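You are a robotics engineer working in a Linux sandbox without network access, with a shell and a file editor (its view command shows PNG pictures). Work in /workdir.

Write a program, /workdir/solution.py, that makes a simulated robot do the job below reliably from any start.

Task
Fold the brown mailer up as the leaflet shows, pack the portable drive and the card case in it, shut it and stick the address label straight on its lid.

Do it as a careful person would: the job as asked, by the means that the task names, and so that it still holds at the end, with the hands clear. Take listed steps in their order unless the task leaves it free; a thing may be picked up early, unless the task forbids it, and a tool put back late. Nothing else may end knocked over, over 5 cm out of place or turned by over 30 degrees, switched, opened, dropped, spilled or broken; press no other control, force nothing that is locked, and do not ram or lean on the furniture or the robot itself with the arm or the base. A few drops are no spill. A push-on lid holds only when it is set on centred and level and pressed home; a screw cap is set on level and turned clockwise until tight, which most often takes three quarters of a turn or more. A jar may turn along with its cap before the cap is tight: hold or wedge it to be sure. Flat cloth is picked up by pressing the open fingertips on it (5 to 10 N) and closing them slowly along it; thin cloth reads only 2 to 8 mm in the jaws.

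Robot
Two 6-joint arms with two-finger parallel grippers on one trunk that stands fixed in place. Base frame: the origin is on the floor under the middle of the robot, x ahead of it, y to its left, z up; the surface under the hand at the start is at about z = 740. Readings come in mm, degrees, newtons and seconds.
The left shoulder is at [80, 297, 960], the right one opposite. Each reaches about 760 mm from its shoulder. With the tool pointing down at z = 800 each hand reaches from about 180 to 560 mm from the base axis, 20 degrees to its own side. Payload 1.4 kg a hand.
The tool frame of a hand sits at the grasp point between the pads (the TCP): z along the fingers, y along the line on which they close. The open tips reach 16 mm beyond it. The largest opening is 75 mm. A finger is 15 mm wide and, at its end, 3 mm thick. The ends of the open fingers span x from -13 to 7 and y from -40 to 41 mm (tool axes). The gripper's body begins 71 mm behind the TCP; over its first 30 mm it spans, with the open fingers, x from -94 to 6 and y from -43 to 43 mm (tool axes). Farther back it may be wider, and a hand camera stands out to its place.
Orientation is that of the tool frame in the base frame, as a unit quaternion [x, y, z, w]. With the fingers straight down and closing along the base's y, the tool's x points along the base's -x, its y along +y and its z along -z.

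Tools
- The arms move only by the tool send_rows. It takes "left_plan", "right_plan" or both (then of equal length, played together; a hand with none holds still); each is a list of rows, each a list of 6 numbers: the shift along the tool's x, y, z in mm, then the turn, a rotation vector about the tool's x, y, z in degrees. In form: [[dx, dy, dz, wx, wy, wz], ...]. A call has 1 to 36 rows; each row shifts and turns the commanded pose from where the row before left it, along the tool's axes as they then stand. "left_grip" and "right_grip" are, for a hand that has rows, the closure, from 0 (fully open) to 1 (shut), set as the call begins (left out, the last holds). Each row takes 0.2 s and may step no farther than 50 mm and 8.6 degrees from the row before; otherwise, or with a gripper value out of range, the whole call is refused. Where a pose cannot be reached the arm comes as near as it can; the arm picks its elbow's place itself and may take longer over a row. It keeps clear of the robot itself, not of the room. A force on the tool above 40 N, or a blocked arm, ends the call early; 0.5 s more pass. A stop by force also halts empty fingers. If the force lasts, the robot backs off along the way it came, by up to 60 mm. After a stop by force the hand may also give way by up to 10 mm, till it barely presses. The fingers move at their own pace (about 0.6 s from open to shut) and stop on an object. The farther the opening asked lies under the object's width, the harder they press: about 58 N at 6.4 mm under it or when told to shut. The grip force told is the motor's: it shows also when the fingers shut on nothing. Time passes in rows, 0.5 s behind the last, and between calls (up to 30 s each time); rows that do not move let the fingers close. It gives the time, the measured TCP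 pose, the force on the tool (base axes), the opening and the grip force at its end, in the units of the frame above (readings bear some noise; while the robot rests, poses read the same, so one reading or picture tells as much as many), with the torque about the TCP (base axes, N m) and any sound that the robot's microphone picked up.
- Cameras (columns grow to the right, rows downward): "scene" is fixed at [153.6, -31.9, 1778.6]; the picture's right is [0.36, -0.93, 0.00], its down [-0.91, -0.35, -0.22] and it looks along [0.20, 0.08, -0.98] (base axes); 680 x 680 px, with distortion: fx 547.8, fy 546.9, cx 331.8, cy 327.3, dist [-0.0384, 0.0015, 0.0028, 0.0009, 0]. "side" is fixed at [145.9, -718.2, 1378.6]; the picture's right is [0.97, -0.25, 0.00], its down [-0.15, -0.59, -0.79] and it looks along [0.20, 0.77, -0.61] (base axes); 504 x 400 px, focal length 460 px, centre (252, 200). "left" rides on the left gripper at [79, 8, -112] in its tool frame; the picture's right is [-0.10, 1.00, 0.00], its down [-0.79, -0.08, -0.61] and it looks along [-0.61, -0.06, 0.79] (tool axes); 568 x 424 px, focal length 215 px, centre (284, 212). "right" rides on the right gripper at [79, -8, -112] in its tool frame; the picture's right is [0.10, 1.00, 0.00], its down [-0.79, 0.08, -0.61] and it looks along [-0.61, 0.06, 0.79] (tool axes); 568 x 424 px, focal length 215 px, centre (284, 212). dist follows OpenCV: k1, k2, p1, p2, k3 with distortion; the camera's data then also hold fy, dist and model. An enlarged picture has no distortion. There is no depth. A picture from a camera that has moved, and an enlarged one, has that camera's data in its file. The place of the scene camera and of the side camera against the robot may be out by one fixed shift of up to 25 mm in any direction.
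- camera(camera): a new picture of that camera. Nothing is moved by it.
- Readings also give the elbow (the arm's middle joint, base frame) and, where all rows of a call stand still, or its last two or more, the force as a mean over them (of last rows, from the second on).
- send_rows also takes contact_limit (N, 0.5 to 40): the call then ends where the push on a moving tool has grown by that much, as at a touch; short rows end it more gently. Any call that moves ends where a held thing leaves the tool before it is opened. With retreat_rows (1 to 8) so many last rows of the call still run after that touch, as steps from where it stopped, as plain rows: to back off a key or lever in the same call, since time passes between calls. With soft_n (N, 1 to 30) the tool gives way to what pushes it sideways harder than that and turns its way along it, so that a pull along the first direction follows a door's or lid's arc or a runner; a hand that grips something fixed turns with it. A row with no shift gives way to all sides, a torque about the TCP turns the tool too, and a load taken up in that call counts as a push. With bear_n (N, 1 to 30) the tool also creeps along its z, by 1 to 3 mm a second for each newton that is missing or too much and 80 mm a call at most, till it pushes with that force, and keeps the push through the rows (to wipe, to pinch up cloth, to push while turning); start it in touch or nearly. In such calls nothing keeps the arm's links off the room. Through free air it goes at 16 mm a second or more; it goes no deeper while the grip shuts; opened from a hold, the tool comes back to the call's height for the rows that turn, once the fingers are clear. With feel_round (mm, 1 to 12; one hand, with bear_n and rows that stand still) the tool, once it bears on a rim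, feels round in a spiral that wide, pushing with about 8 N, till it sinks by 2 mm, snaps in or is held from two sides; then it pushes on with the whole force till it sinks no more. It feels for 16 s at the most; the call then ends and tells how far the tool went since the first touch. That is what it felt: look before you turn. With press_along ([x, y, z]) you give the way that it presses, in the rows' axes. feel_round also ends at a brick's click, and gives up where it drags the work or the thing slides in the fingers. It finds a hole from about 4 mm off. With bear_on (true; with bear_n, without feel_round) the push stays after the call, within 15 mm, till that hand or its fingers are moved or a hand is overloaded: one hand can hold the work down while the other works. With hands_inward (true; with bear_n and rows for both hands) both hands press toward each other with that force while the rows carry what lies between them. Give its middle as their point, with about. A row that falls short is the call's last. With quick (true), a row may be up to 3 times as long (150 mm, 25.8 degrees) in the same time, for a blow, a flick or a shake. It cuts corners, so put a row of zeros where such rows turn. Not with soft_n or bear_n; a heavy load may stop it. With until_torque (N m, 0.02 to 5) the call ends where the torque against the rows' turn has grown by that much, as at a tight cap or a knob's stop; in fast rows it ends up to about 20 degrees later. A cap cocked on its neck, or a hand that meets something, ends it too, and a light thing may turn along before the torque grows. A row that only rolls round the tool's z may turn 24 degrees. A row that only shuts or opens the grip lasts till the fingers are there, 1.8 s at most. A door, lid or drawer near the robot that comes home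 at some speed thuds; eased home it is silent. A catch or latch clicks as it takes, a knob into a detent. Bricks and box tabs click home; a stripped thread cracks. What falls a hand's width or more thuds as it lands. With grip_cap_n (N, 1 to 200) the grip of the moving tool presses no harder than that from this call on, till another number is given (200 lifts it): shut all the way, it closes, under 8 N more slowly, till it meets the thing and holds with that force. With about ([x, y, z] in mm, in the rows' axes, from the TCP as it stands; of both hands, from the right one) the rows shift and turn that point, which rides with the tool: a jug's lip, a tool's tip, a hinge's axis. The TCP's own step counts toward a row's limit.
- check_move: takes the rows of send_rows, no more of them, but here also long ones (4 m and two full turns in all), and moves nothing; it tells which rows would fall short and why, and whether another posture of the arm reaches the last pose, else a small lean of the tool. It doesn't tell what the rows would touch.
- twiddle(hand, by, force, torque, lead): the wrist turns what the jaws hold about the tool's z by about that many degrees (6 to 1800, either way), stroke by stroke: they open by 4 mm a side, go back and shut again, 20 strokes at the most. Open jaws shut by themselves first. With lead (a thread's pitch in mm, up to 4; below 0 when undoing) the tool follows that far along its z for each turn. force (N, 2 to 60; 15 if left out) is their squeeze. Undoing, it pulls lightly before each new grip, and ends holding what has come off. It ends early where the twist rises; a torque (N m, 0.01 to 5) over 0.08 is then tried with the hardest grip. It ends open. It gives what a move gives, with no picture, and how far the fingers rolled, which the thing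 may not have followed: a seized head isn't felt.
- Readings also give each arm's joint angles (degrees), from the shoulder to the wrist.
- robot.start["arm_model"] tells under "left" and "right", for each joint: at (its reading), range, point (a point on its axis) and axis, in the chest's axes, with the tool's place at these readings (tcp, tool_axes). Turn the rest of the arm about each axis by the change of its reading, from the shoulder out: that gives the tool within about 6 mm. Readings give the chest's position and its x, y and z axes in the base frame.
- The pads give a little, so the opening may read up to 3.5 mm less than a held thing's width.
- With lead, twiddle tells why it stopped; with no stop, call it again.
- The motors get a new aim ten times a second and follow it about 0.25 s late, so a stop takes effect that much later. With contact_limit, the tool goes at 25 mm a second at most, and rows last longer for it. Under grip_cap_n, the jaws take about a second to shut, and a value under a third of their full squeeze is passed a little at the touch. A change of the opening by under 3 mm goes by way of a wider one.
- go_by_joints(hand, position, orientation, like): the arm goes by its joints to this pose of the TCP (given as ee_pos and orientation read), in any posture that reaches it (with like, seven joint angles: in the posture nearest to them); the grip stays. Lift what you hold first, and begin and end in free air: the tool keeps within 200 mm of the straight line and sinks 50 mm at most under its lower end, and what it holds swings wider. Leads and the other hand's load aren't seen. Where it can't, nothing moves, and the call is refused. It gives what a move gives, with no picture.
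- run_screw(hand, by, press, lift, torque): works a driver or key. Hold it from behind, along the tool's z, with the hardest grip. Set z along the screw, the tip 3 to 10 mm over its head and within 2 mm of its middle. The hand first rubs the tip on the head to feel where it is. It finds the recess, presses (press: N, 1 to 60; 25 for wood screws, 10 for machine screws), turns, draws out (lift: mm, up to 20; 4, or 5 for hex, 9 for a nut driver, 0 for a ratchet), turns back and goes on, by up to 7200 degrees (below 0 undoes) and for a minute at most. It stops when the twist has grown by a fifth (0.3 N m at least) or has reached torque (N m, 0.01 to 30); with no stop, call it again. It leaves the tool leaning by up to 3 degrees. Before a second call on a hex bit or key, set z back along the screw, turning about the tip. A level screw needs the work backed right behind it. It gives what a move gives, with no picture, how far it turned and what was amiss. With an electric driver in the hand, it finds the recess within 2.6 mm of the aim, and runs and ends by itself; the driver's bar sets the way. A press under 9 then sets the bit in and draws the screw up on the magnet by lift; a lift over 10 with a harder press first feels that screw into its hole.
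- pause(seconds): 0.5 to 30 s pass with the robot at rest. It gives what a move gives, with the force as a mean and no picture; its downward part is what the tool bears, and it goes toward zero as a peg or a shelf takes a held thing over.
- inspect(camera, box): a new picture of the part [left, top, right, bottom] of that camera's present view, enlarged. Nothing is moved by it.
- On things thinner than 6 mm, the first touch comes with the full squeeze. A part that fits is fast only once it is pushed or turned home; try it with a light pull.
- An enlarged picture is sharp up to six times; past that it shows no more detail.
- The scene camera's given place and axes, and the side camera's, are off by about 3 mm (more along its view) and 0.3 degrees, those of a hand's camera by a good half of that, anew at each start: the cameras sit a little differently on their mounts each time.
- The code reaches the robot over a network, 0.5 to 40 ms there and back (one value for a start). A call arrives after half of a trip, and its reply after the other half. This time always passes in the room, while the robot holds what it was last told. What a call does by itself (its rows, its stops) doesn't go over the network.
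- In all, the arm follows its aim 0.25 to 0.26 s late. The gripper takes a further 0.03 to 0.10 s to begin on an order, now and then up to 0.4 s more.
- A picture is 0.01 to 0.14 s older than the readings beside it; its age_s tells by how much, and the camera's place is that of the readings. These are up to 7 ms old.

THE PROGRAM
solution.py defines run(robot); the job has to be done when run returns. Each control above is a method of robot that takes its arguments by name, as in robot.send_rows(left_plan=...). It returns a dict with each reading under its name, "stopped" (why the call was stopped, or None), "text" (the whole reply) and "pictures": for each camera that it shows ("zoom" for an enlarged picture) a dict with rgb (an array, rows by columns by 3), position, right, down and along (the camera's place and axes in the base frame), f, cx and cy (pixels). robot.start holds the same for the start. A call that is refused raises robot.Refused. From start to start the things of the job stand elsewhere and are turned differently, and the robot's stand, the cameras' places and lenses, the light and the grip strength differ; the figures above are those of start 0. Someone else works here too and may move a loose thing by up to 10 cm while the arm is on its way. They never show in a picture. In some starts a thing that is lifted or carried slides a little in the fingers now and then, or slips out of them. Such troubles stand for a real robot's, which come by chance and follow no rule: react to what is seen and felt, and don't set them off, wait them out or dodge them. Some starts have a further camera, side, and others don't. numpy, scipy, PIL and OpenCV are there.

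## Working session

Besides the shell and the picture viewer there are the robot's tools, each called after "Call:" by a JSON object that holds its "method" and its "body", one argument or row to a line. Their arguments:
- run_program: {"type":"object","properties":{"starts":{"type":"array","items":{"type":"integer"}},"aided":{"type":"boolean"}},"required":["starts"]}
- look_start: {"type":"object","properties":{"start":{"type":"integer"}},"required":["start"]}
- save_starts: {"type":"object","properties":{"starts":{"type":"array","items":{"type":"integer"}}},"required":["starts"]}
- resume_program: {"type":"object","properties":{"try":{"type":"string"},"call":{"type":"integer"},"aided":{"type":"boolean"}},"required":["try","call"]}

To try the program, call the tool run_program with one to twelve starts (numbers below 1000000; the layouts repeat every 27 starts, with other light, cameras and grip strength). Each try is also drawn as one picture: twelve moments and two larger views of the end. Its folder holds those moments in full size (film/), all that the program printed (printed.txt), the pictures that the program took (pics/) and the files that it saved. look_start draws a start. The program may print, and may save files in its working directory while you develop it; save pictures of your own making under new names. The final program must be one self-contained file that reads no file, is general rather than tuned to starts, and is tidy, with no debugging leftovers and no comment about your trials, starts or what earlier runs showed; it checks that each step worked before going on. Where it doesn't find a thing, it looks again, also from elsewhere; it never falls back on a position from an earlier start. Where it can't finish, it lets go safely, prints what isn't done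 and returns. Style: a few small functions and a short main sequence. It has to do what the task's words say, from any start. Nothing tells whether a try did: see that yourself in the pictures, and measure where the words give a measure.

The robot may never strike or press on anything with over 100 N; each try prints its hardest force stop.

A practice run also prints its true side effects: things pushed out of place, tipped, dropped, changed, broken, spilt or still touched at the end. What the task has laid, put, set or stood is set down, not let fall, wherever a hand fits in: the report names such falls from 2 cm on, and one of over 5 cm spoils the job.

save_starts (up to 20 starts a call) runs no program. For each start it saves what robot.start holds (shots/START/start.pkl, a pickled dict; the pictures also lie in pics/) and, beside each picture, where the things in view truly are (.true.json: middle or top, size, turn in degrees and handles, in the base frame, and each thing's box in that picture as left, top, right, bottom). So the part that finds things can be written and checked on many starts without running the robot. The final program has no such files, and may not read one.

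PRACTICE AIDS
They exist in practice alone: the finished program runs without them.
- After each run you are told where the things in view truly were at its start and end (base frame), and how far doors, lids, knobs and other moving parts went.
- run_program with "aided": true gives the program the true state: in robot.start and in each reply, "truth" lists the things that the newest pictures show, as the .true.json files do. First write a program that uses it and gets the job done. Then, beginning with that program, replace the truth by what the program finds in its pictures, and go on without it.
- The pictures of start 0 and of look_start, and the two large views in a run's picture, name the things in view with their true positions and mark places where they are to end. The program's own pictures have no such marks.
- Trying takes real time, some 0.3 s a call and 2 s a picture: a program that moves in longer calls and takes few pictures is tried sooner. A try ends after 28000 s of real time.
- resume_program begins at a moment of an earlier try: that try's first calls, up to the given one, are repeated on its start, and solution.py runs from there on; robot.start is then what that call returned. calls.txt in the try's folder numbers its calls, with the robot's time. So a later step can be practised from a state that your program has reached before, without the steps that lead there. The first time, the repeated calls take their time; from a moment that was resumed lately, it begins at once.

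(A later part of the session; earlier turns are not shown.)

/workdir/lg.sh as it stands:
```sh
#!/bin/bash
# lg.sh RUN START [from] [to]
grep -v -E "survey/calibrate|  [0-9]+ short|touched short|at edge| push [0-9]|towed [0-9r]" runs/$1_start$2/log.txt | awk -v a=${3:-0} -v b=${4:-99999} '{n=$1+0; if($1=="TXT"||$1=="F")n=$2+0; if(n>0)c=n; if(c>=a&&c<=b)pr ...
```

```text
truly, at the end (base frame, mm): brown mailer middle [488.0, -27.0, 741.0], turned -79.0 degrees; brown mailer inside top [492.0, -27.0, 743.0], turned -79.0 degrees; card case middle [484.0, 7.0, 751.0], turned 10.0 degrees; address label middle [495.0, -45.0, 804.0], turned -80.0 degrees; brown mailer right wall top middle [506.0, -121.0, 805.0], turned to 80.4 degrees (shut 90.0, open 0.0); brown mailer left wall top middle [470.0, 66.0, 805.0], turned to 85.9 degrees (shut 90.0, open 0.0); brown mailer right front ear middle [470.0, -128.0, 774.0], turned to 89.5 degrees (shut 90.0, open 0.0); brown mailer right outer wall middle [507.0, -124.0, 773.0], turned to 89.6 degrees (shut 90.0, open 0.0); brown mailer right inner wall middle [505.0, -117.0, 775.0], turned to 98.9 degrees (shut 90.0, open 0.0); brown mailer left outer wall middle [470.0, 69.0, 773.0], turned to 89.6 degrees (shut 90.0, open 0.0); brown mailer left back ear middle [503.0, 72.0, 771.0], turned to 89.6 degrees (shut 90.0, open 0.0); brown mailer right lid wing middle [504.0, -108.0, 779.0], turned to 101.3 degrees (shut 90.0, open 0.0); brown mailer left inner wall middle [471.0, 62.0, 774.0], turned to 93.4 degrees (shut 90.0, open 0.0); brown mailer left lid wing middle [473.0, 54.0, 779.0], turned to 100.2 degrees (shut 90.0, open 0.0); brown mailer left front ear middle [434.0, 59.0, 774.0], turned to 89.5 degrees (shut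 90.0, open 0.0); brown mailer right back ear middle [539.0, -114.0, 771.0], turned to 89.6 degrees (shut 90.0, open 0.0)
truly, parts that move: brown mailer right outer wall turns from 90 (shut) to 0 (open) degrees: 0 at the start, -1 to 91.4 on the way, 89.6 at the end; brown mailer right wall top turns from 90 (shut) to 0 (open) degrees: 0 at the start, -0.3 to 83.4 on the way, 80.4 at the end; brown mailer right back ear turns from 90 (shut) to 0 (open) degrees: 0 at the start, -14.8 to 137.7 on the way, 89.6 at the end; brown mailer right inner wall turns from 90 (shut) to 0 (open) degrees: 0 at the start, 0 to 125.1 on the way, 98.9 at the end; brown mailer right front ear turns from 90 (shut) to 0 (open) degrees: -0 at the start, -14 to 139 on the way, 89.5 at the end; brown mailer left wall top turns from 90 (shut) to 0 (open) degrees: 0 at the start, -0.6 to 88.8 on the way, 85.9 at the end; brown mailer left inner wall turns from 90 (shut) to 0 (open) degrees: 0 at the start, -0.1 to 107 on the way, 93.4 at the end; brown mailer left outer wall turns from 90 (shut) to 0 (open) degrees: 0 at the start, -0.1 to 90.4 on the way, 89.6 at the end
done: calls 969 t=1419 real 1434 cpu 54

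start 17: the program ran to its end; ended at 1152 s after 804 calls; force stops 0; side effects: none; picture: runs/082_start17/film.png
truly, at the start (base frame, mm): brown mailer middle [377.0, -102.0, 741.0], turned -80.0 degrees; portable drive middle [297.0, 257.0, 749.0], turned 34.0 degrees; brown mailer inside top [381.0, -101.0, 743.0], turned -80.0 degrees; card case middle [523.0, 148.0, 748.0], turned 61.0 degrees; address label middle [476.0, -432.0, 815.0], turned -92.0 degrees; brown mailer left inner wall middle [341.0, 94.0, 741.0], turned to 0.0 degrees (shut 90.0, open 0.0); brown mailer left wall top middle [347.0, 60.0, 741.0], turned to 0.0 degrees (shut 90.0, open 0.0); brown mailer right front ear middle [309.0, -239.0, 741.0], turned to -0.0 degrees (shut 90.0, open 0.0); brown mailer right outer wall middle [400.0, -230.0, 741.0], turned to 0.0 degrees (shut 90.0, open 0.0); brown mailer left outer wall middle [354.0, 26.0, 741.0], turned to 0.0 degrees (shut 90.0, open 0.0); brown mailer right wall top middle [406.0, -264.0, 741.0], turned to 0.0 degrees (shut 90.0, open 0.0); brown mailer left front ear middle [265.0, 2.0, 741.0], turned to -0.0 degrees (shut 90.0, open 0.0); brown mailer front wall middle [286.0, -119.0, 741.0], turned to 0.0 degrees (shut 90.0, open 0.0); brown mailer right inner wall middle [413.0, -298.0, 741.0], turned to 0.0 degrees (shut 90.0, open 0.0); brown mailer left back ear middle [445.0, 35.0, 741.0], turned to 0.0 degrees (shut 90.0, open 0.0); brown mailer right back ear middle [489.0, -206.0, 741.0], turned to 0.0 degrees (shut 90.0, open 0.0)
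truly, at the end (base frame, mm): brown mailer middle [261.0, -190.0, 741.0], turned -80.0 degrees; portable drive middle [669.0, 214.0, 749.0], turned 3.0 degrees; brown mailer inside top [265.0, -189.0, 743.0], turned -80.0 degrees; card case middle [561.0, 214.0, 748.0], turned 0.0 degrees; address label middle [476.0, -432.0, 815.0], turned -92.0 degrees; brown mailer right lid wing middle [352.0, -286.0, 865.0], turned to 0.1 degrees (shut 90.0, open 0.0); brown mailer front wall middle [197.0, -201.0, 773.0], turned to 83.7 degrees (shut 90.0, open 0.0); brown mailer lid middle [332.0, -177.0, 864.0], turned to 1.0 degrees (shut 90.0, open 0.0); brown mailer right wall top middle [277.0, -283.0, 805.0], turned to 80.4 degrees (shut 90.0, open 0.0); brown mailer left wall top middle [244.0, -96.0, 805.0], turned to 81.9 degrees (shut 90.0, open 0.0); brown mailer tuck flap middle [340.0, -176.0, 951.0], turned to -0.1 degrees (shut 90.0, open 0.0); brown mailer right front ear middle [240.0, -290.0, 775.0], turned to 89.5 degrees (shut 90.0, open 0.0); brown mailer left front ear middle [207.0, -102.0, 775.0], turned to 89.5 degrees (shut 90.0, open 0.0); brown mailer right inner wall middle [276.0, -280.0, 775.0], turned to 98.8 degrees (shut 90.0, open 0.0); brown mailer left inner wall middle [245.0, -99.0, 774.0], turned to 97.4 degrees (shut 90.0, open 0.0); brown mailer back wall middle [324.0, -178.0, 773.0], turned to 84.2 degrees (shut 90.0, open 0.0)
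truly, parts that move: brown mailer left inner wall turns from 90 (shut) to 0 (open) degrees: 0 at the start, -0.1 to 112.6 on the way, 97.4 at the end; brown mailer left wall top turns from 90 (shut) to 0 (open) degrees: 0 at the start, -0.5 to 88.7 on the way, 81.9 at the end; brown mailer right front ear turns from 90 (shut) to 0 (open) degrees: -0 at the start, -17.1 to 135.9 on the way, 89.5 at the end; brown mailer right outer wall turns from 90 (shut) to 0 (open) degrees: 0 at the start, -0.1 to 91.6 on the way, 89.6 at the end; brown mailer left outer wall turns from 90 (shut) to 0 (open) degrees: 0 at the start, -0.1 to 90.4 on the way, 89.6 at the end; brown mailer right wall top turns from 90 (shut) to 0 (open) degrees: 0 at the start, -0.3 to 80.8 on the way, 80.4 at the end; brown mailer left front ear turns from 90 (shut) to 0 (open) degrees: -0 at the start, -17.1 to 134.8 on the way, 89.5 at the end; brown mailer front wall turns from 90 (shut) to 0 (open) degrees: 0 at the start, 0 to 142.5 on the way, 83.7 at the end
set_aside: the drive is not where it was seen
put_in: the drive is not where it was seen
put_in: the drive lies out of reach
Not done: packing a hand fell short of its aim call 804 real 1126

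start 0: the program ran to its end; ended at 1519 s after 1066 calls; force stops 0; side effects: none; picture: runs/082_start0/film.png
truly, at the start (base frame, mm): brown mailer middle [272.0, 53.0, 741.0], turned -111.0 degrees; portable drive middle [406.0, 312.0, 749.0], turned -96.0 degrees; brown mailer inside top [276.0, 51.0, 743.0], turned -111.0 degrees; card case middle [206.0, 290.0, 748.0], turned -143.0 degrees; address label middle [452.0, -295.0, 815.0], turned -113.0 degrees; brown mailer right back ear middle [314.0, -94.0, 741.0], turned to 0.0 degrees (shut 90.0, open 0.0); brown mailer left inner wall middle [343.0, 239.0, 741.0], turned to 0.0 degrees (shut 90.0, open 0.0); brown mailer left wall top middle [331.0, 207.0, 741.0], turned to 0.0 degrees (shut 90.0, open 0.0); brown mailer left outer wall middle [319.0, 174.0, 741.0], turned to 0.0 degrees (shut 90.0, open 0.0); brown mailer right lid wing middle [406.0, -117.0, 741.0], turned to 0.0 degrees (shut 90.0, open 0.0); brown mailer left front ear middle [230.0, 200.0, 741.0], turned to -0.0 degrees (shut 90.0, open 0.0); brown mailer right outer wall middle [226.0, -69.0, 741.0], turned to 0.0 degrees (shut 90.0, open 0.0); brown mailer back wall middle [359.0, 19.0, 741.0], turned to -0.0 degrees (shut 90.0, open 0.0); brown mailer right wall top middle [213.0, -101.0, 741.0], turned to 0.0 degrees (shut 90.0, open 0.0); brown mailer lid middle [445.0, -13.0, 741.0], turned to -0.0 degrees (shut 90.0, open 0.0); brown mailer right inner wall middle [201.0, -133.0, 741.0], turned to 0.0 degrees (shut 90.0, open 0.0)
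truly, at the end (base frame, mm): brown mailer middle [491.0, -25.0, 741.0], turned -79.0 degrees; portable drive middle [504.0, -50.0, 752.0], turned -168.0 degrees; brown mailer inside top [495.0, -24.0, 743.0], turned -79.0 degrees; card case middle [488.0, 9.0, 751.0], turned -169.0 degrees; address label middle [501.0, -46.0, 804.0], turned -81.0 degrees; label feeder middle [487.0, -310.0, 777.0], turned -113.0 degrees; brown mailer left wall top middle [472.0, 69.0, 805.0], turned to 82.5 degrees (shut 90.0, open 0.0); brown mailer right wall top middle [509.0, -118.0, 805.0], turned to 82.4 degrees (shut 90.0, open 0.0); brown mailer right front ear middle [473.0, -125.0, 774.0], turned to 89.5 degrees (shut 90.0, open 0.0); brown mailer left outer wall middle [472.0, 72.0, 773.0], turned to 89.6 degrees (shut 90.0, open 0.0); brown mailer left back ear middle [505.0, 75.0, 771.0], turned to 89.6 degrees (shut 90.0, open 0.0); brown mailer right outer wall middle [510.0, -121.0, 773.0], turned to 89.6 degrees (shut 90.0, open 0.0); brown mailer left inner wall middle [473.0, 65.0, 774.0], turned to 96.8 degrees (shut 90.0, open 0.0); brown mailer right inner wall middle [509.0, -114.0, 774.0], turned to 96.9 degrees (shut 90.0, open 0.0); brown mailer left lid wing middle [475.0, 56.0, 779.0], turned to 101.2 degrees (shut 90.0, open 0.0); brown mailer left front ear middle [436.0, 62.0, 774.0], turned to 89.5 degrees (shut 90.0, open 0.0)
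truly, parts that move: brown mailer right back ear turns from 90 (shut) to 0 (open) degrees: 0 at the start, -12.9 to 137 on the way, 89.6 at the end; brown mailer left inner wall turns from 90 (shut) to 0 (open) degrees: 0 at the start, -0.1 to 110.2 on the way, 96.8 at the end; brown mailer left wall top turns from 90 (shut) to 0 (open) degrees: 0 at the start, -0.4 to 88.8 on the way, 82.5 at the end; brown mailer left outer wall turns from 90 (shut) to 0 (open) degrees: 0 at the start, -0.1 to 90.4 on the way, 89.6 at the end; brown mailer right lid wing turns from 90 (shut) to 0 (open) degrees: 0 at the start, 0 to 169.9 on the way, 101.8 at the end; brown mailer left front ear turns from 90 (shut) to 0 (open) degrees: -0 at the start, -23.6 to 136.3 on the way, 89.5 at the end; brown mailer right outer wall turns from 90 (shut) to 0 (open) degrees: 0 at the start, -1.9 to 91.6 on the way, 89.6 at the end; brown mailer back wall turns from 90 (shut) to 0 (open) degrees: -0 at the start, -0.1 to 99.3 on the way, 91.2 at the end
put_in: stopped in row 13 (left hand): the held thing left the tool; the commanded pose is now the measured one
done: calls 1066 t=1519 real 1560 cpu 60

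start 7: the program ran to its end; ended at 1517 s after 1034 calls; force stops 0; side effects: none; picture: runs/082_start7/film.png
truly, at the start (base frame, mm): brown mailer middle [273.0, -30.0, 741.0], turned -56.0 degrees; portable drive middle [301.0, 253.0, 749.0], turned -35.0 degrees; brown mailer inside top [277.0, -28.0, 743.0], turned -56.0 degrees; card case middle [461.0, 330.0, 748.0], turned -52.0 degrees; address label middle [419.0, -412.0, 815.0], turned -104.0 degrees; brown mailer left lid wing middle [367.0, 165.0, 741.0], turned to 0.0 degrees (shut 90.0, open 0.0); brown mailer right outer wall middle [345.0, -138.0, 741.0], turned to 0.0 degrees (shut 90.0, open 0.0); brown mailer right wall top middle [364.0, -167.0, 741.0], turned to 0.0 degrees (shut 90.0, open 0.0); brown mailer left back ear middle [282.0, 123.0, 741.0], turned to 0.0 degrees (shut 90.0, open 0.0); brown mailer right back ear middle [417.0, -81.0, 741.0], turned to 0.0 degrees (shut 90.0, open 0.0); brown mailer right front ear middle [265.0, -183.0, 741.0], turned to -0.0 degrees (shut 90.0, open 0.0); brown mailer back wall middle [351.0, 22.0, 741.0], turned to -0.0 degrees (shut 90.0, open 0.0); brown mailer right inner wall middle [383.0, -196.0, 741.0], turned to 0.0 degrees (shut 90.0, open 0.0); brown mailer front wall middle [196.0, -81.0, 741.0], turned to 0.0 degrees (shut 90.0, open 0.0); brown mailer lid middle [427.0, 72.0, 741.0], turned to -0.0 degrees (shut 90.0, open 0.0); brown mailer tuck flap middle [500.0, 121.0, 741.0], turned to -0.0 degrees (shut 90.0, open 0.0)
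truly, at the end (base frame, mm): brown mailer middle [493.0, -24.0, 741.0], turned -78.0 degrees; portable drive middle [501.0, -48.0, 752.0], turned 11.0 degrees; brown mailer inside top [497.0, -23.0, 743.0], turned -78.0 degrees; address label middle [500.0, -41.0, 804.0], turned -79.0 degrees; brown mailer right wall top middle [513.0, -117.0, 805.0], turned to 78.5 degrees (shut 90.0, open 0.0); brown mailer right front ear middle [476.0, -125.0, 774.0], turned to 89.5 degrees (shut 90.0, open 0.0); brown mailer left wall top middle [474.0, 69.0, 805.0], turned to 82.5 degrees (shut 90.0, open 0.0); brown mailer right outer wall middle [513.0, -121.0, 773.0], turned to 89.7 degrees (shut 90.0, open 0.0); brown mailer right inner wall middle [512.0, -114.0, 775.0], turned to 100.8 degrees (shut 90.0, open 0.0); brown mailer left outer wall middle [473.0, 72.0, 773.0], turned to 89.6 degrees (shut 90.0, open 0.0); brown mailer right lid wing middle [510.0, -105.0, 779.0], turned to 100.3 degrees (shut 90.0, open 0.0); brown mailer left back ear middle [507.0, 76.0, 771.0], turned to 89.6 degrees (shut 90.0, open 0.0); brown mailer left inner wall middle [475.0, 65.0, 774.0], turned to 96.8 degrees (shut 90.0, open 0.0); label feeder middle [456.0, -421.0, 777.0], turned -104.0 degrees; brown mailer left lid wing middle [477.0, 56.0, 779.0], turned to 101.8 degrees (shut 90.0, open 0.0); brown mailer left front ear middle [437.0, 61.0, 774.0], turned to 89.5 degrees (shut 90.0, open 0.0)
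truly, parts that move: brown mailer left lid wing turns from 90 (shut) to 0 (open) degrees: 0 at the start, -26.2 to 170.1 on the way, 101.8 at the end; brown mailer right outer wall turns from 90 (shut) to 0 (open) degrees: 0 at the start, -4.4 to 91.9 on the way, 89.7 at the end; brown mailer right wall top turns from 90 (shut) to 0 (open) degrees: 0 at the start, -0.3 to 81.4 on the way, 78.5 at the end; brown mailer left back ear turns from 90 (shut) to 0 (open) degrees: 0 at the start, -16.7 to 135.8 on the way, 89.6 at the end; brown mailer right back ear turns from 90 (shut) to 0 (open) degrees: 0 at the start, -23 to 134.7 on the way, 89.6 at the end; brown mailer right front ear turns from 90 (shut) to 0 (open) degrees: -0 at the start, -23.3 to 137.5 on the way, 89.5 at the end; brown mailer back wall turns from 90 (shut) to 0 (open) degrees: -0 at the start, -0.3 to 94.1 on the way, 91.2 at the end; brown mailer right inner wall turns from 90 (shut) to 0 (open) degrees: 0 at the start, 0 to 121.9 on the way, 100.8 at the end
put_in: stopped in row 7 (left hand): the held thing left the tool; the commanded pose is now the measured one
done: calls 1034 t=1517 real 1559 cpu 60

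start 14: the program ran to its end; ended at 1400 s after 946 calls; force stops 0; side effects: none; picture: runs/082_start14/film.png
truly, at the start (base frame, mm): brown mailer middle [462.0, -17.0, 741.0], turned -87.0 degrees; portable drive middle [465.0, 260.0, 749.0], turned 18.0 degrees; brown mailer inside top [466.0, -17.0, 743.0], turned -87.0 degrees; card case middle [666.0, 205.0, 748.0], turned -58.0 degrees; address label middle [607.0, -422.0, 815.0], turned -118.0 degrees; brown mailer right front ear middle [377.0, -144.0, 741.0], turned to -0.0 degrees (shut 90.0, open 0.0); brown mailer left front ear middle [364.0, 100.0, 741.0], turned to -0.0 degrees (shut 90.0, open 0.0); brown mailer left inner wall middle [451.0, 182.0, 741.0], turned to 0.0 degrees (shut 90.0, open 0.0); brown mailer left wall top middle [453.0, 148.0, 741.0], turned to 0.0 degrees (shut 90.0, open 0.0); brown mailer right outer wall middle [469.0, -147.0, 741.0], turned to 0.0 degrees (shut 90.0, open 0.0); brown mailer right wall top middle [471.0, -182.0, 741.0], turned to 0.0 degrees (shut 90.0, open 0.0); brown mailer left outer wall middle [455.0, 113.0, 741.0], turned to 0.0 degrees (shut 90.0, open 0.0); brown mailer right inner wall middle [473.0, -216.0, 741.0], turned to 0.0 degrees (shut 90.0, open 0.0); brown mailer front wall middle [369.0, -22.0, 741.0], turned to 0.0 degrees (shut 90.0, open 0.0); brown mailer left back ear middle [547.0, 110.0, 741.0], turned to 0.0 degrees (shut 90.0, open 0.0); brown mailer right back ear middle [560.0, -134.0, 741.0], turned to 0.0 degrees (shut 90.0, open 0.0)
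truly, at the end (base frame, mm): brown mailer middle [494.0, -28.0, 741.0], turned -79.0 degrees; portable drive middle [509.0, -48.0, 752.0], turned 11.0 degrees; brown mailer inside top [498.0, -27.0, 743.0], turned -79.0 degrees; card case middle [495.0, 10.0, 751.0], turned 11.0 degrees; address label middle [501.0, -48.0, 804.0], turned -79.0 degrees; brown mailer right wall top middle [512.0, -121.0, 805.0], turned to 86.6 degrees (shut 90.0, open 0.0); brown mailer left wall top middle [476.0, 66.0, 805.0], turned to 87.9 degrees (shut 90.0, open 0.0); brown mailer right front ear middle [476.0, -128.0, 774.0], turned to 89.5 degrees (shut 90.0, open 0.0); brown mailer right outer wall middle [513.0, -124.0, 773.0], turned to 89.6 degrees (shut 90.0, open 0.0); brown mailer right inner wall middle [511.0, -117.0, 774.0], turned to 92.7 degrees (shut 90.0, open 0.0); brown mailer left outer wall middle [475.0, 69.0, 773.0], turned to 89.6 degrees (shut 90.0, open 0.0); brown mailer left back ear middle [509.0, 72.0, 771.0], turned to 89.6 degrees (shut 90.0, open 0.0); brown mailer right lid wing middle [510.0, -108.0, 779.0], turned to 101.6 degrees (shut 90.0, open 0.0); brown mailer left inner wall middle [477.0, 62.0, 774.0], turned to 91.4 degrees (shut 90.0, open 0.0); brown mailer left lid wing middle [478.0, 54.0, 779.0], turned to 99.2 degrees (shut 90.0, open 0.0); brown mailer left front ear middle [439.0, 59.0, 774.0], turned to 89.5 degrees (shut 90.0, open 0.0)
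truly, parts that move: brown mailer right front ear turns from 90 (shut) to 0 (open) degrees: -0 at the start, -21.9 to 136.2 on the way, 89.5 at the end; brown mailer left front ear turns from 90 (shut) to 0 (open) degrees: -0 at the start, -21.9 to 136.9 on the way, 89.5 at the end; brown mailer left inner wall turns from 90 (shut) to 0 (open) degrees: 0 at the start, -0.1 to 110.8 on the way, 91.4 at the end; brown mailer left wall top turns from 90 (shut) to 0 (open) degrees: 0 at the start, -0.2 to 91.1 on the way, 87.9 at the end; brown mailer right outer wall turns from 90 (shut) to 0 (open) degrees: 0 at the start, -0.1 to 91.6 on the way, 89.6 at the end; brown mailer right wall top turns from 90 (shut) to 0 (open) degrees: 0 at the start, -0.2 to 89.3 on the way, 86.6 at the end; brown mailer left outer wall turns from 90 (shut) to 0 (open) degrees: 0 at the start, -0.1 to 90.4 on the way, 89.6 at the end; brown mailer right inner wall turns from 90 (shut) to 0 (open) degrees: 0 at the start, 0 to 120.7 on the way, 92.7 at the end
set_aside: the drive is not where it was seen
set_aside: the drive is not where it was seen
set_aside: the drive is not where it was seen
set_aside: the drive is not where it was seen
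done: calls 946 t=1399 real 1385 cpu 58

start 19: the program ran to its end; ended at 1427 s after 950 calls; force stops 0; side effects: none; picture: runs/082_start19/film.png
truly, at the start (base frame, mm): brown mailer middle [341.0, -99.0, 741.0], turned -79.0 degrees; portable drive middle [513.0, 307.0, 749.0], turned 43.0 degrees; brown mailer inside top [345.0, -98.0, 743.0], turned -79.0 degrees; card case middle [434.0, 203.0, 748.0], turned 22.0 degrees; address label middle [488.0, -336.0, 815.0], turned -98.0 degrees; brown mailer right outer wall middle [366.0, -226.0, 741.0], turned to 0.0 degrees (shut 90.0, open 0.0); brown mailer right wall top middle [373.0, -260.0, 741.0], turned to 0.0 degrees (shut 90.0, open 0.0); brown mailer right front ear middle [275.0, -236.0, 741.0], turned to -0.0 degrees (shut 90.0, open 0.0); brown mailer right inner wall middle [379.0, -294.0, 741.0], turned to 0.0 degrees (shut 90.0, open 0.0); brown mailer right back ear middle [455.0, -201.0, 741.0], turned to 0.0 degrees (shut 90.0, open 0.0); brown mailer front wall middle [250.0, -116.0, 741.0], turned to 0.0 degrees (shut 90.0, open 0.0); brown mailer back wall middle [432.0, -81.0, 741.0], turned to -0.0 degrees (shut 90.0, open 0.0); label feeder middle [526.0, -341.0, 777.0], turned -98.0 degrees; brown mailer right lid wing middle [544.0, -171.0, 741.0], turned to 0.0 degrees (shut 90.0, open 0.0); brown mailer lid middle [522.0, -63.0, 741.0], turned to -0.0 degrees (shut 90.0, open 0.0); brown mailer left outer wall middle [316.0, 29.0, 741.0], turned to 0.0 degrees (shut 90.0, open 0.0)
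truly, at the end (base frame, mm): brown mailer middle [496.0, -26.0, 741.0], turned -79.0 degrees; portable drive middle [510.0, -47.0, 752.0], turned 12.0 degrees; brown mailer inside top [500.0, -25.0, 743.0], turned -79.0 degrees; card case middle [496.0, 11.0, 751.0], turned 11.0 degrees; address label middle [499.0, -47.0, 804.0], turned -79.0 degrees; label feeder middle [526.0, -341.0, 777.0], turned -98.0 degrees; brown mailer left wall top middle [478.0, 68.0, 805.0], turned to 79.6 degrees (shut 90.0, open 0.0); brown mailer right wall top middle [515.0, -119.0, 805.0], turned to 79.8 degrees (shut 90.0, open 0.0); brown mailer right front ear middle [478.0, -126.0, 774.0], turned to 89.5 degrees (shut 90.0, open 0.0); brown mailer left outer wall middle [477.0, 71.0, 773.0], turned to 89.6 degrees (shut 90.0, open 0.0); brown mailer right outer wall middle [516.0, -122.0, 773.0], turned to 89.6 degrees (shut 90.0, open 0.0); brown mailer left back ear middle [510.0, 74.0, 771.0], turned to 89.6 degrees (shut 90.0, open 0.0); brown mailer left inner wall middle [478.0, 64.0, 775.0], turned to 99.6 degrees (shut 90.0, open 0.0); brown mailer right inner wall middle [514.0, -115.0, 775.0], turned to 99.4 degrees (shut 90.0, open 0.0); brown mailer left lid wing middle [480.0, 55.0, 779.0], turned to 101.5 degrees (shut 90.0, open 0.0); brown mailer right lid wing middle [513.0, -107.0, 779.0], turned to 100.4 degrees (shut 90.0, open 0.0)
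truly, parts that move: brown mailer right outer wall turns from 90 (shut) to 0 (open) degrees: 0 at the start, -0.9 to 91.8 on the way, 89.6 at the end; brown mailer right wall top turns from 90 (shut) to 0 (open) degrees: 0 at the start, -0.3 to 81.2 on the way, 79.8 at the end; brown mailer right front ear turns from 90 (shut) to 0 (open) degrees: -0 at the start, -20.3 to 135.4 on the way, 89.5 at the end; brown mailer right inner wall turns from 90 (shut) to 0 (open) degrees: 0 at the start, 0 to 122.6 on the way, 99.4 at the end; brown mailer right back ear turns from 90 (shut) to 0 (open) degrees: 0 at the start, -12.8 to 136.4 on the way, 89.6 at the end; brown mailer front wall turns from 90 (shut) to 0 (open) degrees: 0 at the start, 0 to 143.6 on the way, 83.9 at the end; brown mailer back wall turns from 90 (shut) to 0 (open) degrees: -0 at the start, -0.1 to 97.5 on the way, 91.2 at the end; brown mailer right lid wing turns from 90 (shut) to 0 (open) degrees: 0 at the start, 0 to 169.3 on the way, 100.4 at the end
done: calls 950 t=1427 real 1451 cpu 56

start 24: the program ran to its end; ended at 448 s after 407 calls; force stops 0; side effects: none; picture: runs/082_start24/film.png
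truly, at the start (base frame, mm): brown mailer middle [224.0, -161.0, 741.0], turned -90.0 degrees; portable drive middle [224.0, 128.0, 749.0], turned -130.0 degrees; brown mailer inside top [228.0, -161.0, 743.0], turned -90.0 degrees; card case middle [488.0, 110.0, 748.0], turned 178.0 degrees; address label middle [342.0, -538.0, 815.0], turned -62.0 degrees; brown mailer right back ear middle [317.0, -283.0, 741.0], turned to 0.0 degrees (shut 90.0, open 0.0); brown mailer right outer wall middle [225.0, -291.0, 741.0], turned to 0.0 degrees (shut 90.0, open 0.0); brown mailer right wall top middle [225.0, -326.0, 741.0], turned to 0.0 degrees (shut 90.0, open 0.0); brown mailer right inner wall middle [225.0, -360.0, 741.0], turned to 0.0 degrees (shut 90.0, open 0.0); brown mailer left wall top middle [223.0, 4.0, 741.0], turned to 0.0 degrees (shut 90.0, open 0.0); brown mailer back wall middle [317.0, -160.0, 741.0], turned to -0.0 degrees (shut 90.0, open 0.0); brown mailer left inner wall middle [223.0, 38.0, 741.0], turned to 0.0 degrees (shut 90.0, open 0.0); brown mailer left outer wall middle [223.0, -31.0, 741.0], turned to 0.0 degrees (shut 90.0, open 0.0); brown mailer left back ear middle [315.0, -38.0, 741.0], turned to 0.0 degrees (shut 90.0, open 0.0); brown mailer right lid wing middle [410.0, -270.0, 741.0], turned to 0.0 degrees (shut 90.0, open 0.0); brown mailer right front ear middle [133.0, -284.0, 741.0], turned to -0.0 degrees (shut 90.0, open 0.0)
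truly, at the end (base frame, mm): brown mailer middle [257.0, -105.0, 742.0], turned -86.0 degrees; portable drive middle [234.0, 175.0, 749.0], turned -135.0 degrees; brown mailer inside top [261.0, -105.0, 743.0], turned -86.0 degrees; card case middle [559.0, 199.0, 748.0], turned 180.0 degrees; address label middle [342.0, -538.0, 815.0], turned -62.0 degrees; brown mailer right inner wall middle [270.0, -304.0, 742.0], turned to -0.0 degrees (shut 90.0, open 0.0); brown mailer right wall top middle [267.0, -270.0, 742.0], turned to -0.0 degrees (shut 90.0, open 0.0); brown mailer left inner wall middle [244.0, 94.0, 742.0], turned to -0.0 degrees (shut 90.0, open 0.0); brown mailer left wall top middle [246.0, 59.0, 742.0], turned to -0.0 degrees (shut 90.0, open 0.0); brown mailer left back ear middle [340.0, 23.0, 742.0], turned to 0.1 degrees (shut 90.0, open 0.0); brown mailer right outer wall middle [265.0, -235.0, 742.0], turned to 0.0 degrees (shut 90.0, open 0.0); brown mailer right back ear middle [356.0, -221.0, 742.0], turned to 0.1 degrees (shut 90.0, open 0.0); brown mailer left outer wall middle [248.0, 25.0, 742.0], turned to -0.0 degrees (shut 90.0, open 0.0); label feeder middle [375.0, -520.0, 777.0], turned -62.0 degrees; brown mailer left lid wing middle [435.0, 17.0, 742.0], turned to 0.0 degrees (shut 90.0, open 0.0); brown mailer right lid wing middle [449.0, -203.0, 742.0], turned to 0.3 degrees (shut 90.0, open 0.0)
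truly, parts that move: brown mailer right back ear turns from 90 (shut) to 0 (open) degrees: 0 at the start, -0.1 to 0.1 on the way, 0.1 at the end; brown mailer right outer wall turns from 90 (shut) to 0 (open) degrees: 0 at the start, 0 to 0 on the way, 0 at the end; brown mailer right wall top turns from 90 (shut) to 0 (open) degrees: 0 at the start, 0 to 0 on the way, -0 at the end; brown mailer right inner wall turns from 90 (shut) to 0 (open) degrees: 0 at the start, 0 to 0 on the way, -0 at the end; brown mailer left wall top turns from 90 (shut) to 0 (open) degrees: 0 at the start, 0 to 0 on the way, -0 at the end; brown mailer back wall turns from 90 (shut) to 0 (open) degrees: -0 at the start, -0.1 to -0 on the way, -0 at the end; brown mailer left inner wall turns from 90 (shut) to 0 (open) degrees: 0 at the start, 0 to 0 on the way, -0 at the end; brown mailer left outer wall turns from 90 (shut) to 0 (open) degrees: 0 at the start, -0.1 to 0 on the way, -0 at the end
set_aside: a hand fell short of its aim
set_aside: a hand fell short of its aim
set_aside: a hand fell short of its aim
set_aside: a hand fell short of its aim
Not done: raising the front and back walls a crease of the mailer, ('wing', 1), springs back call 407 real 436

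start 6: the program ran to its end; ended at 1549 s after 1076 calls; force stops 0; side effects: none; picture: runs/082_start6/film.png
truly, at the start (base frame, mm): brown mailer middle [291.0, -68.0, 741.0], turned -83.0 degrees; portable drive middle [287.0, 225.0, 749.0], turned 56.0 degrees; brown mailer inside top [295.0, -67.0, 743.0], turned -83.0 degrees; card case middle [484.0, 177.0, 748.0], turned -31.0 degrees; address label middle [428.0, -402.0, 815.0], turned -70.0 degrees; brown mailer left wall top middle [271.0, 96.0, 741.0], turned to 0.0 degrees (shut 90.0, open 0.0); brown mailer left outer wall middle [275.0, 61.0, 741.0], turned to 0.0 degrees (shut 90.0, open 0.0); brown mailer left back ear middle [367.0, 65.0, 741.0], turned to 0.0 degrees (shut 90.0, open 0.0); brown mailer left inner wall middle [267.0, 130.0, 741.0], turned to 0.0 degrees (shut 90.0, open 0.0); brown mailer left front ear middle [185.0, 42.0, 741.0], turned to -0.0 degrees (shut 90.0, open 0.0); brown mailer left lid wing middle [462.0, 64.0, 741.0], turned to 0.0 degrees (shut 90.0, open 0.0); brown mailer back wall middle [384.0, -57.0, 741.0], turned to -0.0 degrees (shut 90.0, open 0.0); brown mailer right outer wall middle [307.0, -197.0, 741.0], turned to 0.0 degrees (shut 90.0, open 0.0); brown mailer right wall top middle [311.0, -232.0, 741.0], turned to 0.0 degrees (shut 90.0, open 0.0); brown mailer right front ear middle [215.0, -201.0, 741.0], turned to -0.0 degrees (shut 90.0, open 0.0); brown mailer lid middle [474.0, -45.0, 741.0], turned to -0.0 degrees (shut 90.0, open 0.0)
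truly, at the end (base frame, mm): brown mailer middle [493.0, -26.0, 741.0], turned -79.0 degrees; portable drive middle [504.0, -46.0, 752.0], turned 9.0 degrees; brown mailer inside top [497.0, -25.0, 743.0], turned -79.0 degrees; card case middle [489.0, 9.0, 751.0], turned 11.0 degrees; address label middle [505.0, -43.0, 805.0], turned -79.0 degrees; brown mailer left wall top middle [475.0, 68.0, 805.0], turned to 81.5 degrees (shut 90.0, open 0.0); label feeder middle [464.0, -389.0, 777.0], turned -70.0 degrees; brown mailer right wall top middle [511.0, -119.0, 805.0], turned to 79.7 degrees (shut 90.0, open 0.0); brown mailer right front ear middle [474.0, -126.0, 774.0], turned to 89.5 degrees (shut 90.0, open 0.0); brown mailer left outer wall middle [474.0, 71.0, 773.0], turned to 89.6 degrees (shut 90.0, open 0.0); brown mailer left back ear middle [508.0, 74.0, 771.0], turned to 89.6 degrees (shut 90.0, open 0.0); brown mailer right outer wall middle [511.0, -122.0, 773.0], turned to 89.6 degrees (shut 90.0, open 0.0); brown mailer left inner wall middle [475.0, 64.0, 774.0], turned to 97.8 degrees (shut 90.0, open 0.0); brown mailer right inner wall middle [510.0, -115.0, 775.0], turned to 99.6 degrees (shut 90.0, open 0.0); brown mailer left lid wing middle [477.0, 57.0, 779.0], turned to 97.9 degrees (shut 90.0, open 0.0); brown mailer left front ear middle [438.0, 61.0, 774.0], turned to 89.5 degrees (shut 90.0, open 0.0)
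truly, parts that move: brown mailer left wall top turns from 90 (shut) to 0 (open) degrees: 0 at the start, -0.3 to 83.5 on the way, 81.5 at the end; brown mailer left outer wall turns from 90 (shut) to 0 (open) degrees: 0 at the start, -0.1 to 90.4 on the way, 89.6 at the end; brown mailer left back ear turns from 90 (shut) to 0 (open) degrees: 0 at the start, -13.5 to 133.1 on the way, 89.6 at the end; brown mailer left inner wall turns from 90 (shut) to 0 (open) degrees: 0 at the start, -0.3 to 135.8 on the way, 97.8 at the end; brown mailer left front ear turns from 90 (shut) to 0 (open) degrees: -0 at the start, -13.8 to 135 on the way, 89.5 at the end; brown mailer left lid wing turns from 90 (shut) to 0 (open) degrees: 0 at the start, -26.8 to 166.8 on the way, 97.9 at the end; brown mailer back wall turns from 90 (shut) to 0 (open) degrees: -0 at the start, -0.1 to 97.3 on the way, 91.2 at the end; brown mailer right outer wall turns from 90 (shut) to 0 (open) degrees: 0 at the start, -2.2 to 92 on the way, 89.6 at the end
put_in: stopped in row 10 (left hand): the held thing left the tool; the commanded pose is now the measured one
done: calls 1076 t=1549 real 1598 cpu 60
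```

```bash
cd /workdir; ./lg.sh 082 3 30 140; grep -E "touched short|at edge|  [0-9]+ short" runs/082_start3/log.txt | head -30
```

```text
34 leaflet 1 0.76 [ 730. -139.    0.] true []
36 drive 1 0.83 [542. 186.  -5.] true ([542.0, 182.0, 749.0], 175.0)
38 card case 1 0.94 [434.7 236.    2. ] true ([433.0, 234.0, 748.0], 1.0)
40 label -1 0.81 [ 512.6 -427.3   -9. ] true ([520.0, -426.0, 815.0], -100.0)
== 1 making room 40 t=44 real 51 cpu 6
40 drive goal 25.50 [570. 211.   0.] true ([542.0, 182.0, 749.0], 175.0)
42 drive 1 0.95 [541.3 183.4  -4. ] true ([542.0, 182.0, 749.0], 175.0)
44 drive 1 0.95 [540.6 183.5  -6. ] true ([542.0, 182.0, 749.0], 175.0)
47 gripped l at 66 321 6 8 -28 -4 lag -0 -1 0 F -2 0 0 w 53.5
55 set l at 88 355 6 14 -27 -7 lag -0 -1 -4 F -0 -0 -0 w 60.7
58 drive 1 0.94 [571.9 214.4   0. ] true ([572.0, 212.0, 749.0], -180.0)
60 drive 1 0.95 [570.5 213.7   1. ] true ([572.0, 212.0, 749.0], -180.0)
60 card case goal 18.00 [560. 281.   0.] true ([433.0, 234.0, 748.0], 1.0)
62 card case 1 0.96 [433.3 234.    2. ] true ([433.0, 234.0, 748.0], 1.0)
64 card case 1 0.96 [432.5 234.8   0. ] true ([433.0, 234.0, 748.0], 1.0)
67 gripped l at -51 344 5 14 -27 -7 lag -0 1 1 F -0 -1 -1 w 45.3
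77 set l at 63 419 5 14 -27 -7 lag -2 0 -6 F -0 -1 -0 w 52.2
80 card case 1 0.96 [562.  282.4   3. ] true ([562.0, 280.0, 748.0], 1.0)
82 card case 1 0.96 [561.3 281.7   0. ] true ([562.0, 280.0, 748.0], 1.0)
86 look clear_bench q0.98 box 401 -112 -14 err -2 1 0  
== 2 raising the front and back walls 86 t=89 real 87 cpu 8
117 look lift_wing/bring q0.98 box 391 -101 -5 err -2 2 0  
170   touched short 1.1 -6.6 0.0 F -6 2 4 other -0 -1 17
171   at edge short 3.8 10.5 -0.7 F 2 12 9 other -0 5 16
172   0 short 2.6 10.4 -1.6 F -4 12 5 other -1 6 18
173   2 short 2.7 10.4 -0.2 F 2 10 3 other -1 6 18
174   4 short 2.4 10.4 1.2 F 1 11 2 other -1 6 18
175   7 short 2.5 10.4 1.7 F 4 10 -1 other -1 6 19
176   12 short 2.4 10.2 1.3 F -5 14 0 other -0 5 17
177   20 short 6.2 43.3 -8.9 F -2 -1 -0 other 1 6 17
187   touched short 1.1 -6.6 0.1 F -5 2 4 other -0 -0 17
188   at edge short 5.3 10.3 -0.2 F -4 15 10 other -1 5 19
189   0 short 4.0 10.4 -1.7 F -4 13 5 other -1 6 19
190   2 short 3.9 10.3 0.0 F -4 13 4 other -1 6 18
191   4 short 3.7 10.2 1.2 F 1 11 3 other -0 6 19
192   7 short 3.4 10.5 1.2 F -3 13 0 other -1 6 18
193   12 short 3.6 10.0 3.1 F 3 10 -0 other -1 6 18
194   20 short 3.2 8.9 3.3 F 2 10 1 other -1 5 18
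195   30 short 5.6 49.5 -10.7 F 1 -1 -1 other -1 6 18
205   touched short 1.2 -8.6 0.0 F -4 2 5 other -2 0 18
206   at edge short 5.3 10.2 -0.3 F -0 13 10 other -1 6 17
207   0 short 4.4 10.4 -1.1 F -4 13 5 other -1 6 17
208   2 short 3.9 10.3 -0.2 F 2 11 4 other 0 7 17
209   4 short 3.9 9.8 1.6 F 1 10 3 other -1 7 18
210   7 short 3.7 10.3 3.1 F -0 11 -1 other -0 7 18
211   12 short 3.9 9.7 4.4 F -3 13 0 other -0 6 17
212   20 short 3.7 8.7 5.4 F 1 12 -0 other -0 5 17
213   30 short 5.3 48.6 -10.9 F 1 -2 0 other -0 7 17
240   touched short 2.6 -6.7 0.0 F 1 1 6 other -1 1 18
241   at edge short 6.0 10.5 -0.0 F -4 14 9 other 1 5 16
242   0 short 4.4 10.5 -1.7 F 2 11 7 other 1 6 16
243   2 short 4.7 10.3 0.6 F -5 13 4 other -0 7 17
```

```bash
cd /workdir; ./lg.sh 082 24 30 240; grep -E "touched short|at edge|  [0-9]+ short" runs/082_start24/log.txt | head -20
```

```text
35 leaflet 1 0.77 [ 574. -163.    0.] true ([636.0, -178.0, 889.0], -91.0)
37 drive 1 0.96 [224.  137.3  49. ] true ([224.0, 128.0, 749.0], -130.0)
39 card case 1 0.81 [484.  120.7  -1. ] true ([488.0, 110.0, 748.0], 178.0)
41 label -1 0.81 [ 344.7 -540.7   28. ] true ([342.0, -538.0, 815.0], -62.0)
== 1 making room 41 t=47 real 52 cpu 6
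41 card case goal 25.50 [560. 197.   0.] true ([488.0, 110.0, 748.0], 178.0)
43 card case 1 0.95 [489.2 112.   -2. ] true ([488.0, 110.0, 748.0], 178.0)
45 card case 1 0.95 [488.4 109.9  -2. ] true ([488.0, 110.0, 748.0], 178.0)
48 gripped l at 266 268 6 -2 -28 1 lag -1 1 0 F 1 -1 2 w 45.0
57 set l at 337 356 2 -0 -28 0 lag 1 0 -1 F -3 0 2 w 52.1
60 card case 1 0.96 [559.9 198.3   0. ] true ([559.0, 199.0, 748.0], 180.0)
62 card case 1 0.96 [560.5 200.4   0. ] true ([559.0, 199.0, 748.0], 180.0)
62 drive goal 15.40 [570. 137.   0.] true ([224.0, 128.0, 749.0], -130.0)
64 drive 1 0.94 [223.3 126.7  50. ] true ([224.0, 128.0, 749.0], -130.0)
66 drive 1 0.90 [223.4 126.7  50. ] true ([224.0, 128.0, 749.0], -130.0)
  TXT 68 set_aside/carry left hand out of reach, approached as far as the arm can: row 1 (row 1: the arm would meet the robot's body; short by 4.0 mm and 0.0 degrees)
>> set_aside: a hand fell short of its aim
69 stuck  box 225 -161 0 err 1 -0 0  
72 drive goal 15.40 [570. 137.   0.] true ([224.0, 128.0, 749.0], -130.0)
74 drive 1 0.95 [224.1 128.1  50. ] true ([224.0, 128.0, 749.0], -130.0)
76 drive 1 0.90 [224.1 127.5  50. ] true ([224.0, 128.0, 749.0], -130.0)
  TXT 78 set_aside/carry left hand out of reach, approached as far as the arm can: row 1 (row 1: the arm would meet the robot's body; short by 4.0 mm and 0.0 degrees)
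>> set_aside: a hand fell short of its aim
79 stuck  box 225 -161 0 err 1 -0 0  
81 drive goal 15.40 [570. 137.   0.] true ([224.0, 128.0, 749.0], -130.0)
83 drive 1 0.95 [224.1 127.6  50. ] true ([224.0, 128.0, 749.0], -130.0)
85 drive 1 0.91 [224.1 127.   51. ] true ([224.0, 128.0, 749.0], -130.0)
  TXT 88 set_aside/carry left hand out of reach, approached as far as the arm can: row 1 (row 1: the arm would meet the robot's body; short by 6.0 mm and 0.0 degrees)
>> set_aside: a hand fell short of its aim
89 stuck  box 225 -161 0 err 1 -0 0  
91 drive goal 15.40 [570. 137.   0.] true ([224.0, 128.0, 749.0], -130.0)
93 drive 1 0.93 [224.2 127.   51. ] true ([224.0, 128.0, 749.0], -130.0)
95 drive 1 0.91 [223.6 126.3  50. ] true ([224.0, 128.0, 749.0], -130.0)
  TXT 96 set_aside/carry left hand out of reach, approached as far as the arm can: row 2 (row 2: the arm would meet the robot's body; short by 3.0 mm and 0.0 degrees)
>> set_aside: a hand fell short of its aim
97 stuck  box 225 -161 0 err 1 -0 0  
103 look clear_bench q0.92 box 225 -161 0 err 1 -0 0  
== 2 raising the front and back walls 103 t=112 real 108 cpu 10
136 look lift_wing/bring q0.93 box 245 -118 7 err 1 0 0  
166 look lift_wing/bring q0.92 box 253 -105 3 err 1 0 0  
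173 look lift_wing/hold_down q0.92 box 254 -105 3 err 2 0 0  
227 look raise_walls/tip_front q0.93 box 254 -104 3 err 2 1 0  
234 look lift_wing/hold_down q0.93 box 255 -105 3 err 2 0 0  
181   touched short 0.2 -5.3 0.0 F -3 2 10 other -3 1 23
182   at edge short 1.5 8.2 -1.5 F -1 14 10 other -3 7 22
183   0 short 0.3 7.8 -1.7 F -2 13 12 other -3 7 22
184   2 short 0.3 7.9 -0.2 F -1 12 9 other -3 8 22
185   4 short 0.4 7.9 1.1 F 1 11 4 other -3 8 23
186   7 short -0.1 7.9 2.8 F 2 11 0 other -3 8 24
187   12 short -0.2 7.6 3.5 F -1 12 -1 other -3 7 23
188   20 short -0.2 6.6 2.9 F -0 12 0 other -3 7 22
189   30 short -2.0 46.9 -14.7 F 0 -0 -0 other -3 8 22
197   touched short 0.4 -5.5 0.0 F -1 2 7 other -3 1 23
198   at edge short 2.6 8.2 -1.5 F -3 15 10 other -3 7 21
199   0 short 1.4 8.2 -1.5 F -2 12 10 other -3 7 21
200   2 short 1.4 8.2 -0.1 F 1 11 7 other -2 8 22
201   4 short 1.1 7.9 1.2 F 0 11 4 other -2 7 23
202   7 short 0.9 8.2 1.8 F -0 12 -3 other -3 8 22
203   12 short 0.9 7.7 2.8 F -0 13 -1 other -3 8 22
204   20 short 1.2 6.4 3.5 F 1 12 0 other -2 7 22
205   30 short -2.9 47.9 -16.2 F -0 -0 0 other -3 7 21
212   touched short 0.1 -6.1 -0.0 F -1 2 5 other -3 2 23
213   at edge short 1.3 8.0 -1.0 F 1 13 8 other -3 7 21
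```

```bash
cd /workdir; for s in 12 25 17 0 7 14 19 6; do echo "-- $s"; grep -E "touched short|at edge|  [0-9]+ short|look raise_walls/tip_front" runs/082_start$s/log.txt | awk '/look raise/{print; exit} {print}' | awk '{if($2=="touched")printf "\n"; if($2=="look")print "\n"$0; else if($2=="at") printf "edge %s F%s,%s | ", $6,$10,$11; else printf "%s: %s %s F%s,%s | ", $2,$5,$6,$9,$10}' | cut -c1-330; done; grep "look raise_walls/tip_front" runs/082_start3/log.txt runs/082_start24/log.txt
```

```text
-- 12

touched: -6.8 0.0 F2,7 | edge 8.6 F14,9 | 0: 9.0 -1.8 F11,7 | 2: 8.9 0.1 F12,6 | 4: 9.0 1.5 F12,3 | 7: 9.3 2.6 F13,1 | 12: 8.6 5.8 F12,0 | 20: 7.3 4.7 F11,0 | 30: 44.4 -9.5 F-0,0 | 
touched: -5.9 0.0 F1,7 | edge 9.4 F14,10 | 0: 9.3 -0.9 F13,9 | 2: 9.5 -0.3 F11,6 | 4: 9.1 1.3 F9,2 | 7: 9.4 2.7 F11,0 | 12: 9.3 3.8 F11,-0 | 20: 9.0 2.5 F14,2 | 30: 13.6 0.5 F10,4 | 40: 39.4 -7.6 F2,-1 | 
172 look raise_walls/tip_front q0.98 box 387 -91 4 err -0 1 1 wL=40 
-- 25

touched: -5.3 0.0 F1,2 | edge 8.7 F14,9 | 0: 8.8 -1.1 F13,8 | 2: 8.8 0.3 F12,5 | 4: 9.0 1.5 F12,-0 | 7: 8.8 3.5 F11,-0 | 12: 8.4 3.4 F12,-1 | 20: 7.3 3.5 F13,0 | 30: 46.9 -14.5 F1,-1 | 
touched: -5.0 -0.0 F2,4 | edge 8.9 F14,9 | 0: 8.9 -1.3 F14,8 | 2: 8.9 -0.1 F11,4 | 4: 8.9 1.6 F10,2 | 7: 9.1 2.5 F12,-1 | 12: 8.6 3.3 F11,-1 | 20: 8.0 2.7 F12,1 | 30: 7.1 2.9 F13,2 | 40: 35.4 -9.7 F4,-1 | 
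206 look raise_walls/tip_front q0.97 box 307 -88 2 err -0 2 -0  
-- 17

touched: -4.5 -0.0 F1,1 | edge 10.5 F13,7 | 0: 10.8 -1.2 F13,4 | 2: 10.5 0.6 F14,4 | 4: 10.5 1.7 F11,1 | 7: 10.6 1.9 F12,-1 | 12: 9.9 3.4 F13,0 | 20: 17.8 -0.5 F4,-1 | 30: 50.0 -13.2 F0,-0 | 
touched: -6.1 -0.0 F0,3 | edge 10.1 F12,6 | 0: 10.7 -2.2 F11,5 | 2: 10.4 -0.0 F11,4 | 4: 10.3 1.3 F10,1 | 7: 10.5 2.3 F11,-0 | 12: 9.8 3.6 F11,-1 | 20: 9.2 2.9 F11,-1 | 30: 46.3 -11.7 F1,-0 | 
touched: -6.6 -0.0 F0,4 | edge 10.4 F12,8 | 0: 10.9 -1.7 F13,4 | 2: 10.9 -0.3 F12,2 | 4: 10.6 1.1 F10,2 | 7: 10.7 1.2 F12,1 | 12: 10.6 2.2 F11,-0 | 20: 10.3 0.7 F13,2 | 30: 38.4 -9.6 F4,-1 | 
247 look raise_walls/tip_front q0.98 box 379 -91 3 err -1 4 -0  
-- 0

touched: -4.8 -0.0 F1,6 | edge 7.8 F15,11 | 0: 7.6 -0.8 F15,9 | 2: 7.6 0.6 F13,9 | 4: 7.5 2.0 F12,4 | 7: 7.7 3.8 F12,-1 | 12: 7.1 5.2 F11,-1 | 20: 6.4 5.2 F13,0 | 30: 5.7 4.0 F14,2 | 40: 6.2 1.6 F13,6 | 50: 9.5 -2.3 F13,12 | 
213 look raise_walls/tip_front q0.99 box 325 -23 -1 err -0 1 0  
-- 7

touched: -5.6 -0.0 F2,10 | edge 8.2 F13,9 | 0: 8.8 -1.3 F15,8 | 2: 8.5 0.2 F13,8 | 4: 8.4 0.5 F12,-2 | 7: 8.2 1.2 F11,-0 | 12: 7.9 2.5 F11,0 | 20: 6.9 3.5 F12,1 | 30: 5.9 3.4 F12,3 | 40: 6.5 1.2 F13,6 | 50: 10.9 -3.1 F13,13 | 
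189 look raise_walls/tip_front q0.98 box 275 -33 0 err 0 -3 0 wL=25 
-- 14

touched: -5.1 0.0 F1,5 | edge 10.4 F14,7 | 0: 10.7 -2.6 F11,5 | 2: 10.8 -1.1 F12,1 | 4: 10.7 0.4 F14,0 | 7: 10.9 -1.5 F13,-1 | 12: 10.7 0.9 F12,0 | 20: 9.4 1.3 F12,0 | 30: 12.0 -4.6 F14,6 | 40: 14.5 -6.2 F12,10 | 50: 52.9 -15.6 F4,1 | 
221 look raise_walls/tip_front q0.99 box 427 -84 1 err 1 0 0 wL=52 
-- 19

touched: -5.5 -0.1 F1,6 | edge 9.1 F15,7 | 0: 9.1 -1.9 F14,3 | 2: 9.2 -0.5 F13,2 | 4: 8.8 0.9 F11,-0 | 7: 9.0 1.6 F14,-0 | 12: 8.6 1.0 F11,-1 | 20: 7.9 1.0 F12,-1 | 30: 7.4 1.1 F13,2 | 40: 45.6 -12.1 F1,1 | 
156 look raise_walls/tip_front q0.99 box 370 -12 1 err -1 -1 -0  
-- 6

touched: -4.5 -0.0 F2,5 | edge 8.9 F15,13 | 0: 9.2 -0.9 F13,8 | 2: 8.7 0.1 F13,6 | 4: 8.7 1.4 F11,2 | 7: 9.0 3.0 F11,-1 | 12: 8.6 4.1 F11,-1 | 20: 7.8 3.7 F12,-0 | 30: 6.8 4.3 F14,2 | 40: 47.3 -12.1 F-0,-1 | 
157 look raise_walls/tip_front q0.98 box 320 -38 1 err 0 -0 -0  
runs/082_start3/log.txt:221 look raise_walls/tip_front q0.98 box 389 -100 -3 err -1 2 -1  
runs/082_start3/log.txt:290 look raise_walls/tip_front q0.98 box 391 -99 -3 err -1 2 -1  
runs/082_start3/log.txt:360 look raise_walls/tip_front q0.99 box 393 -99 -3 err -1 1 0  
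runs/082_start3/log.txt:430 look raise_walls/tip_front q0.98 box 394 -98 -3 err -2 2 -1  
runs/082_start24/log.txt:227 look raise_walls/tip_front q0.93 box 254 -104 3 err 2 1 0  
runs/082_start24/log.txt:286 look raise_walls/tip_front q0.93 box 255 -104 3 err 1 1 0  
runs/082_start24/log.txt:346 look raise_walls/tip_front q0.94 box 257 -104 3 err 2 1 0  
runs/082_start24/log.txt:406 look raise_walls/tip_front q0.95 box 258 -105 4 err 1 0 -0  
```

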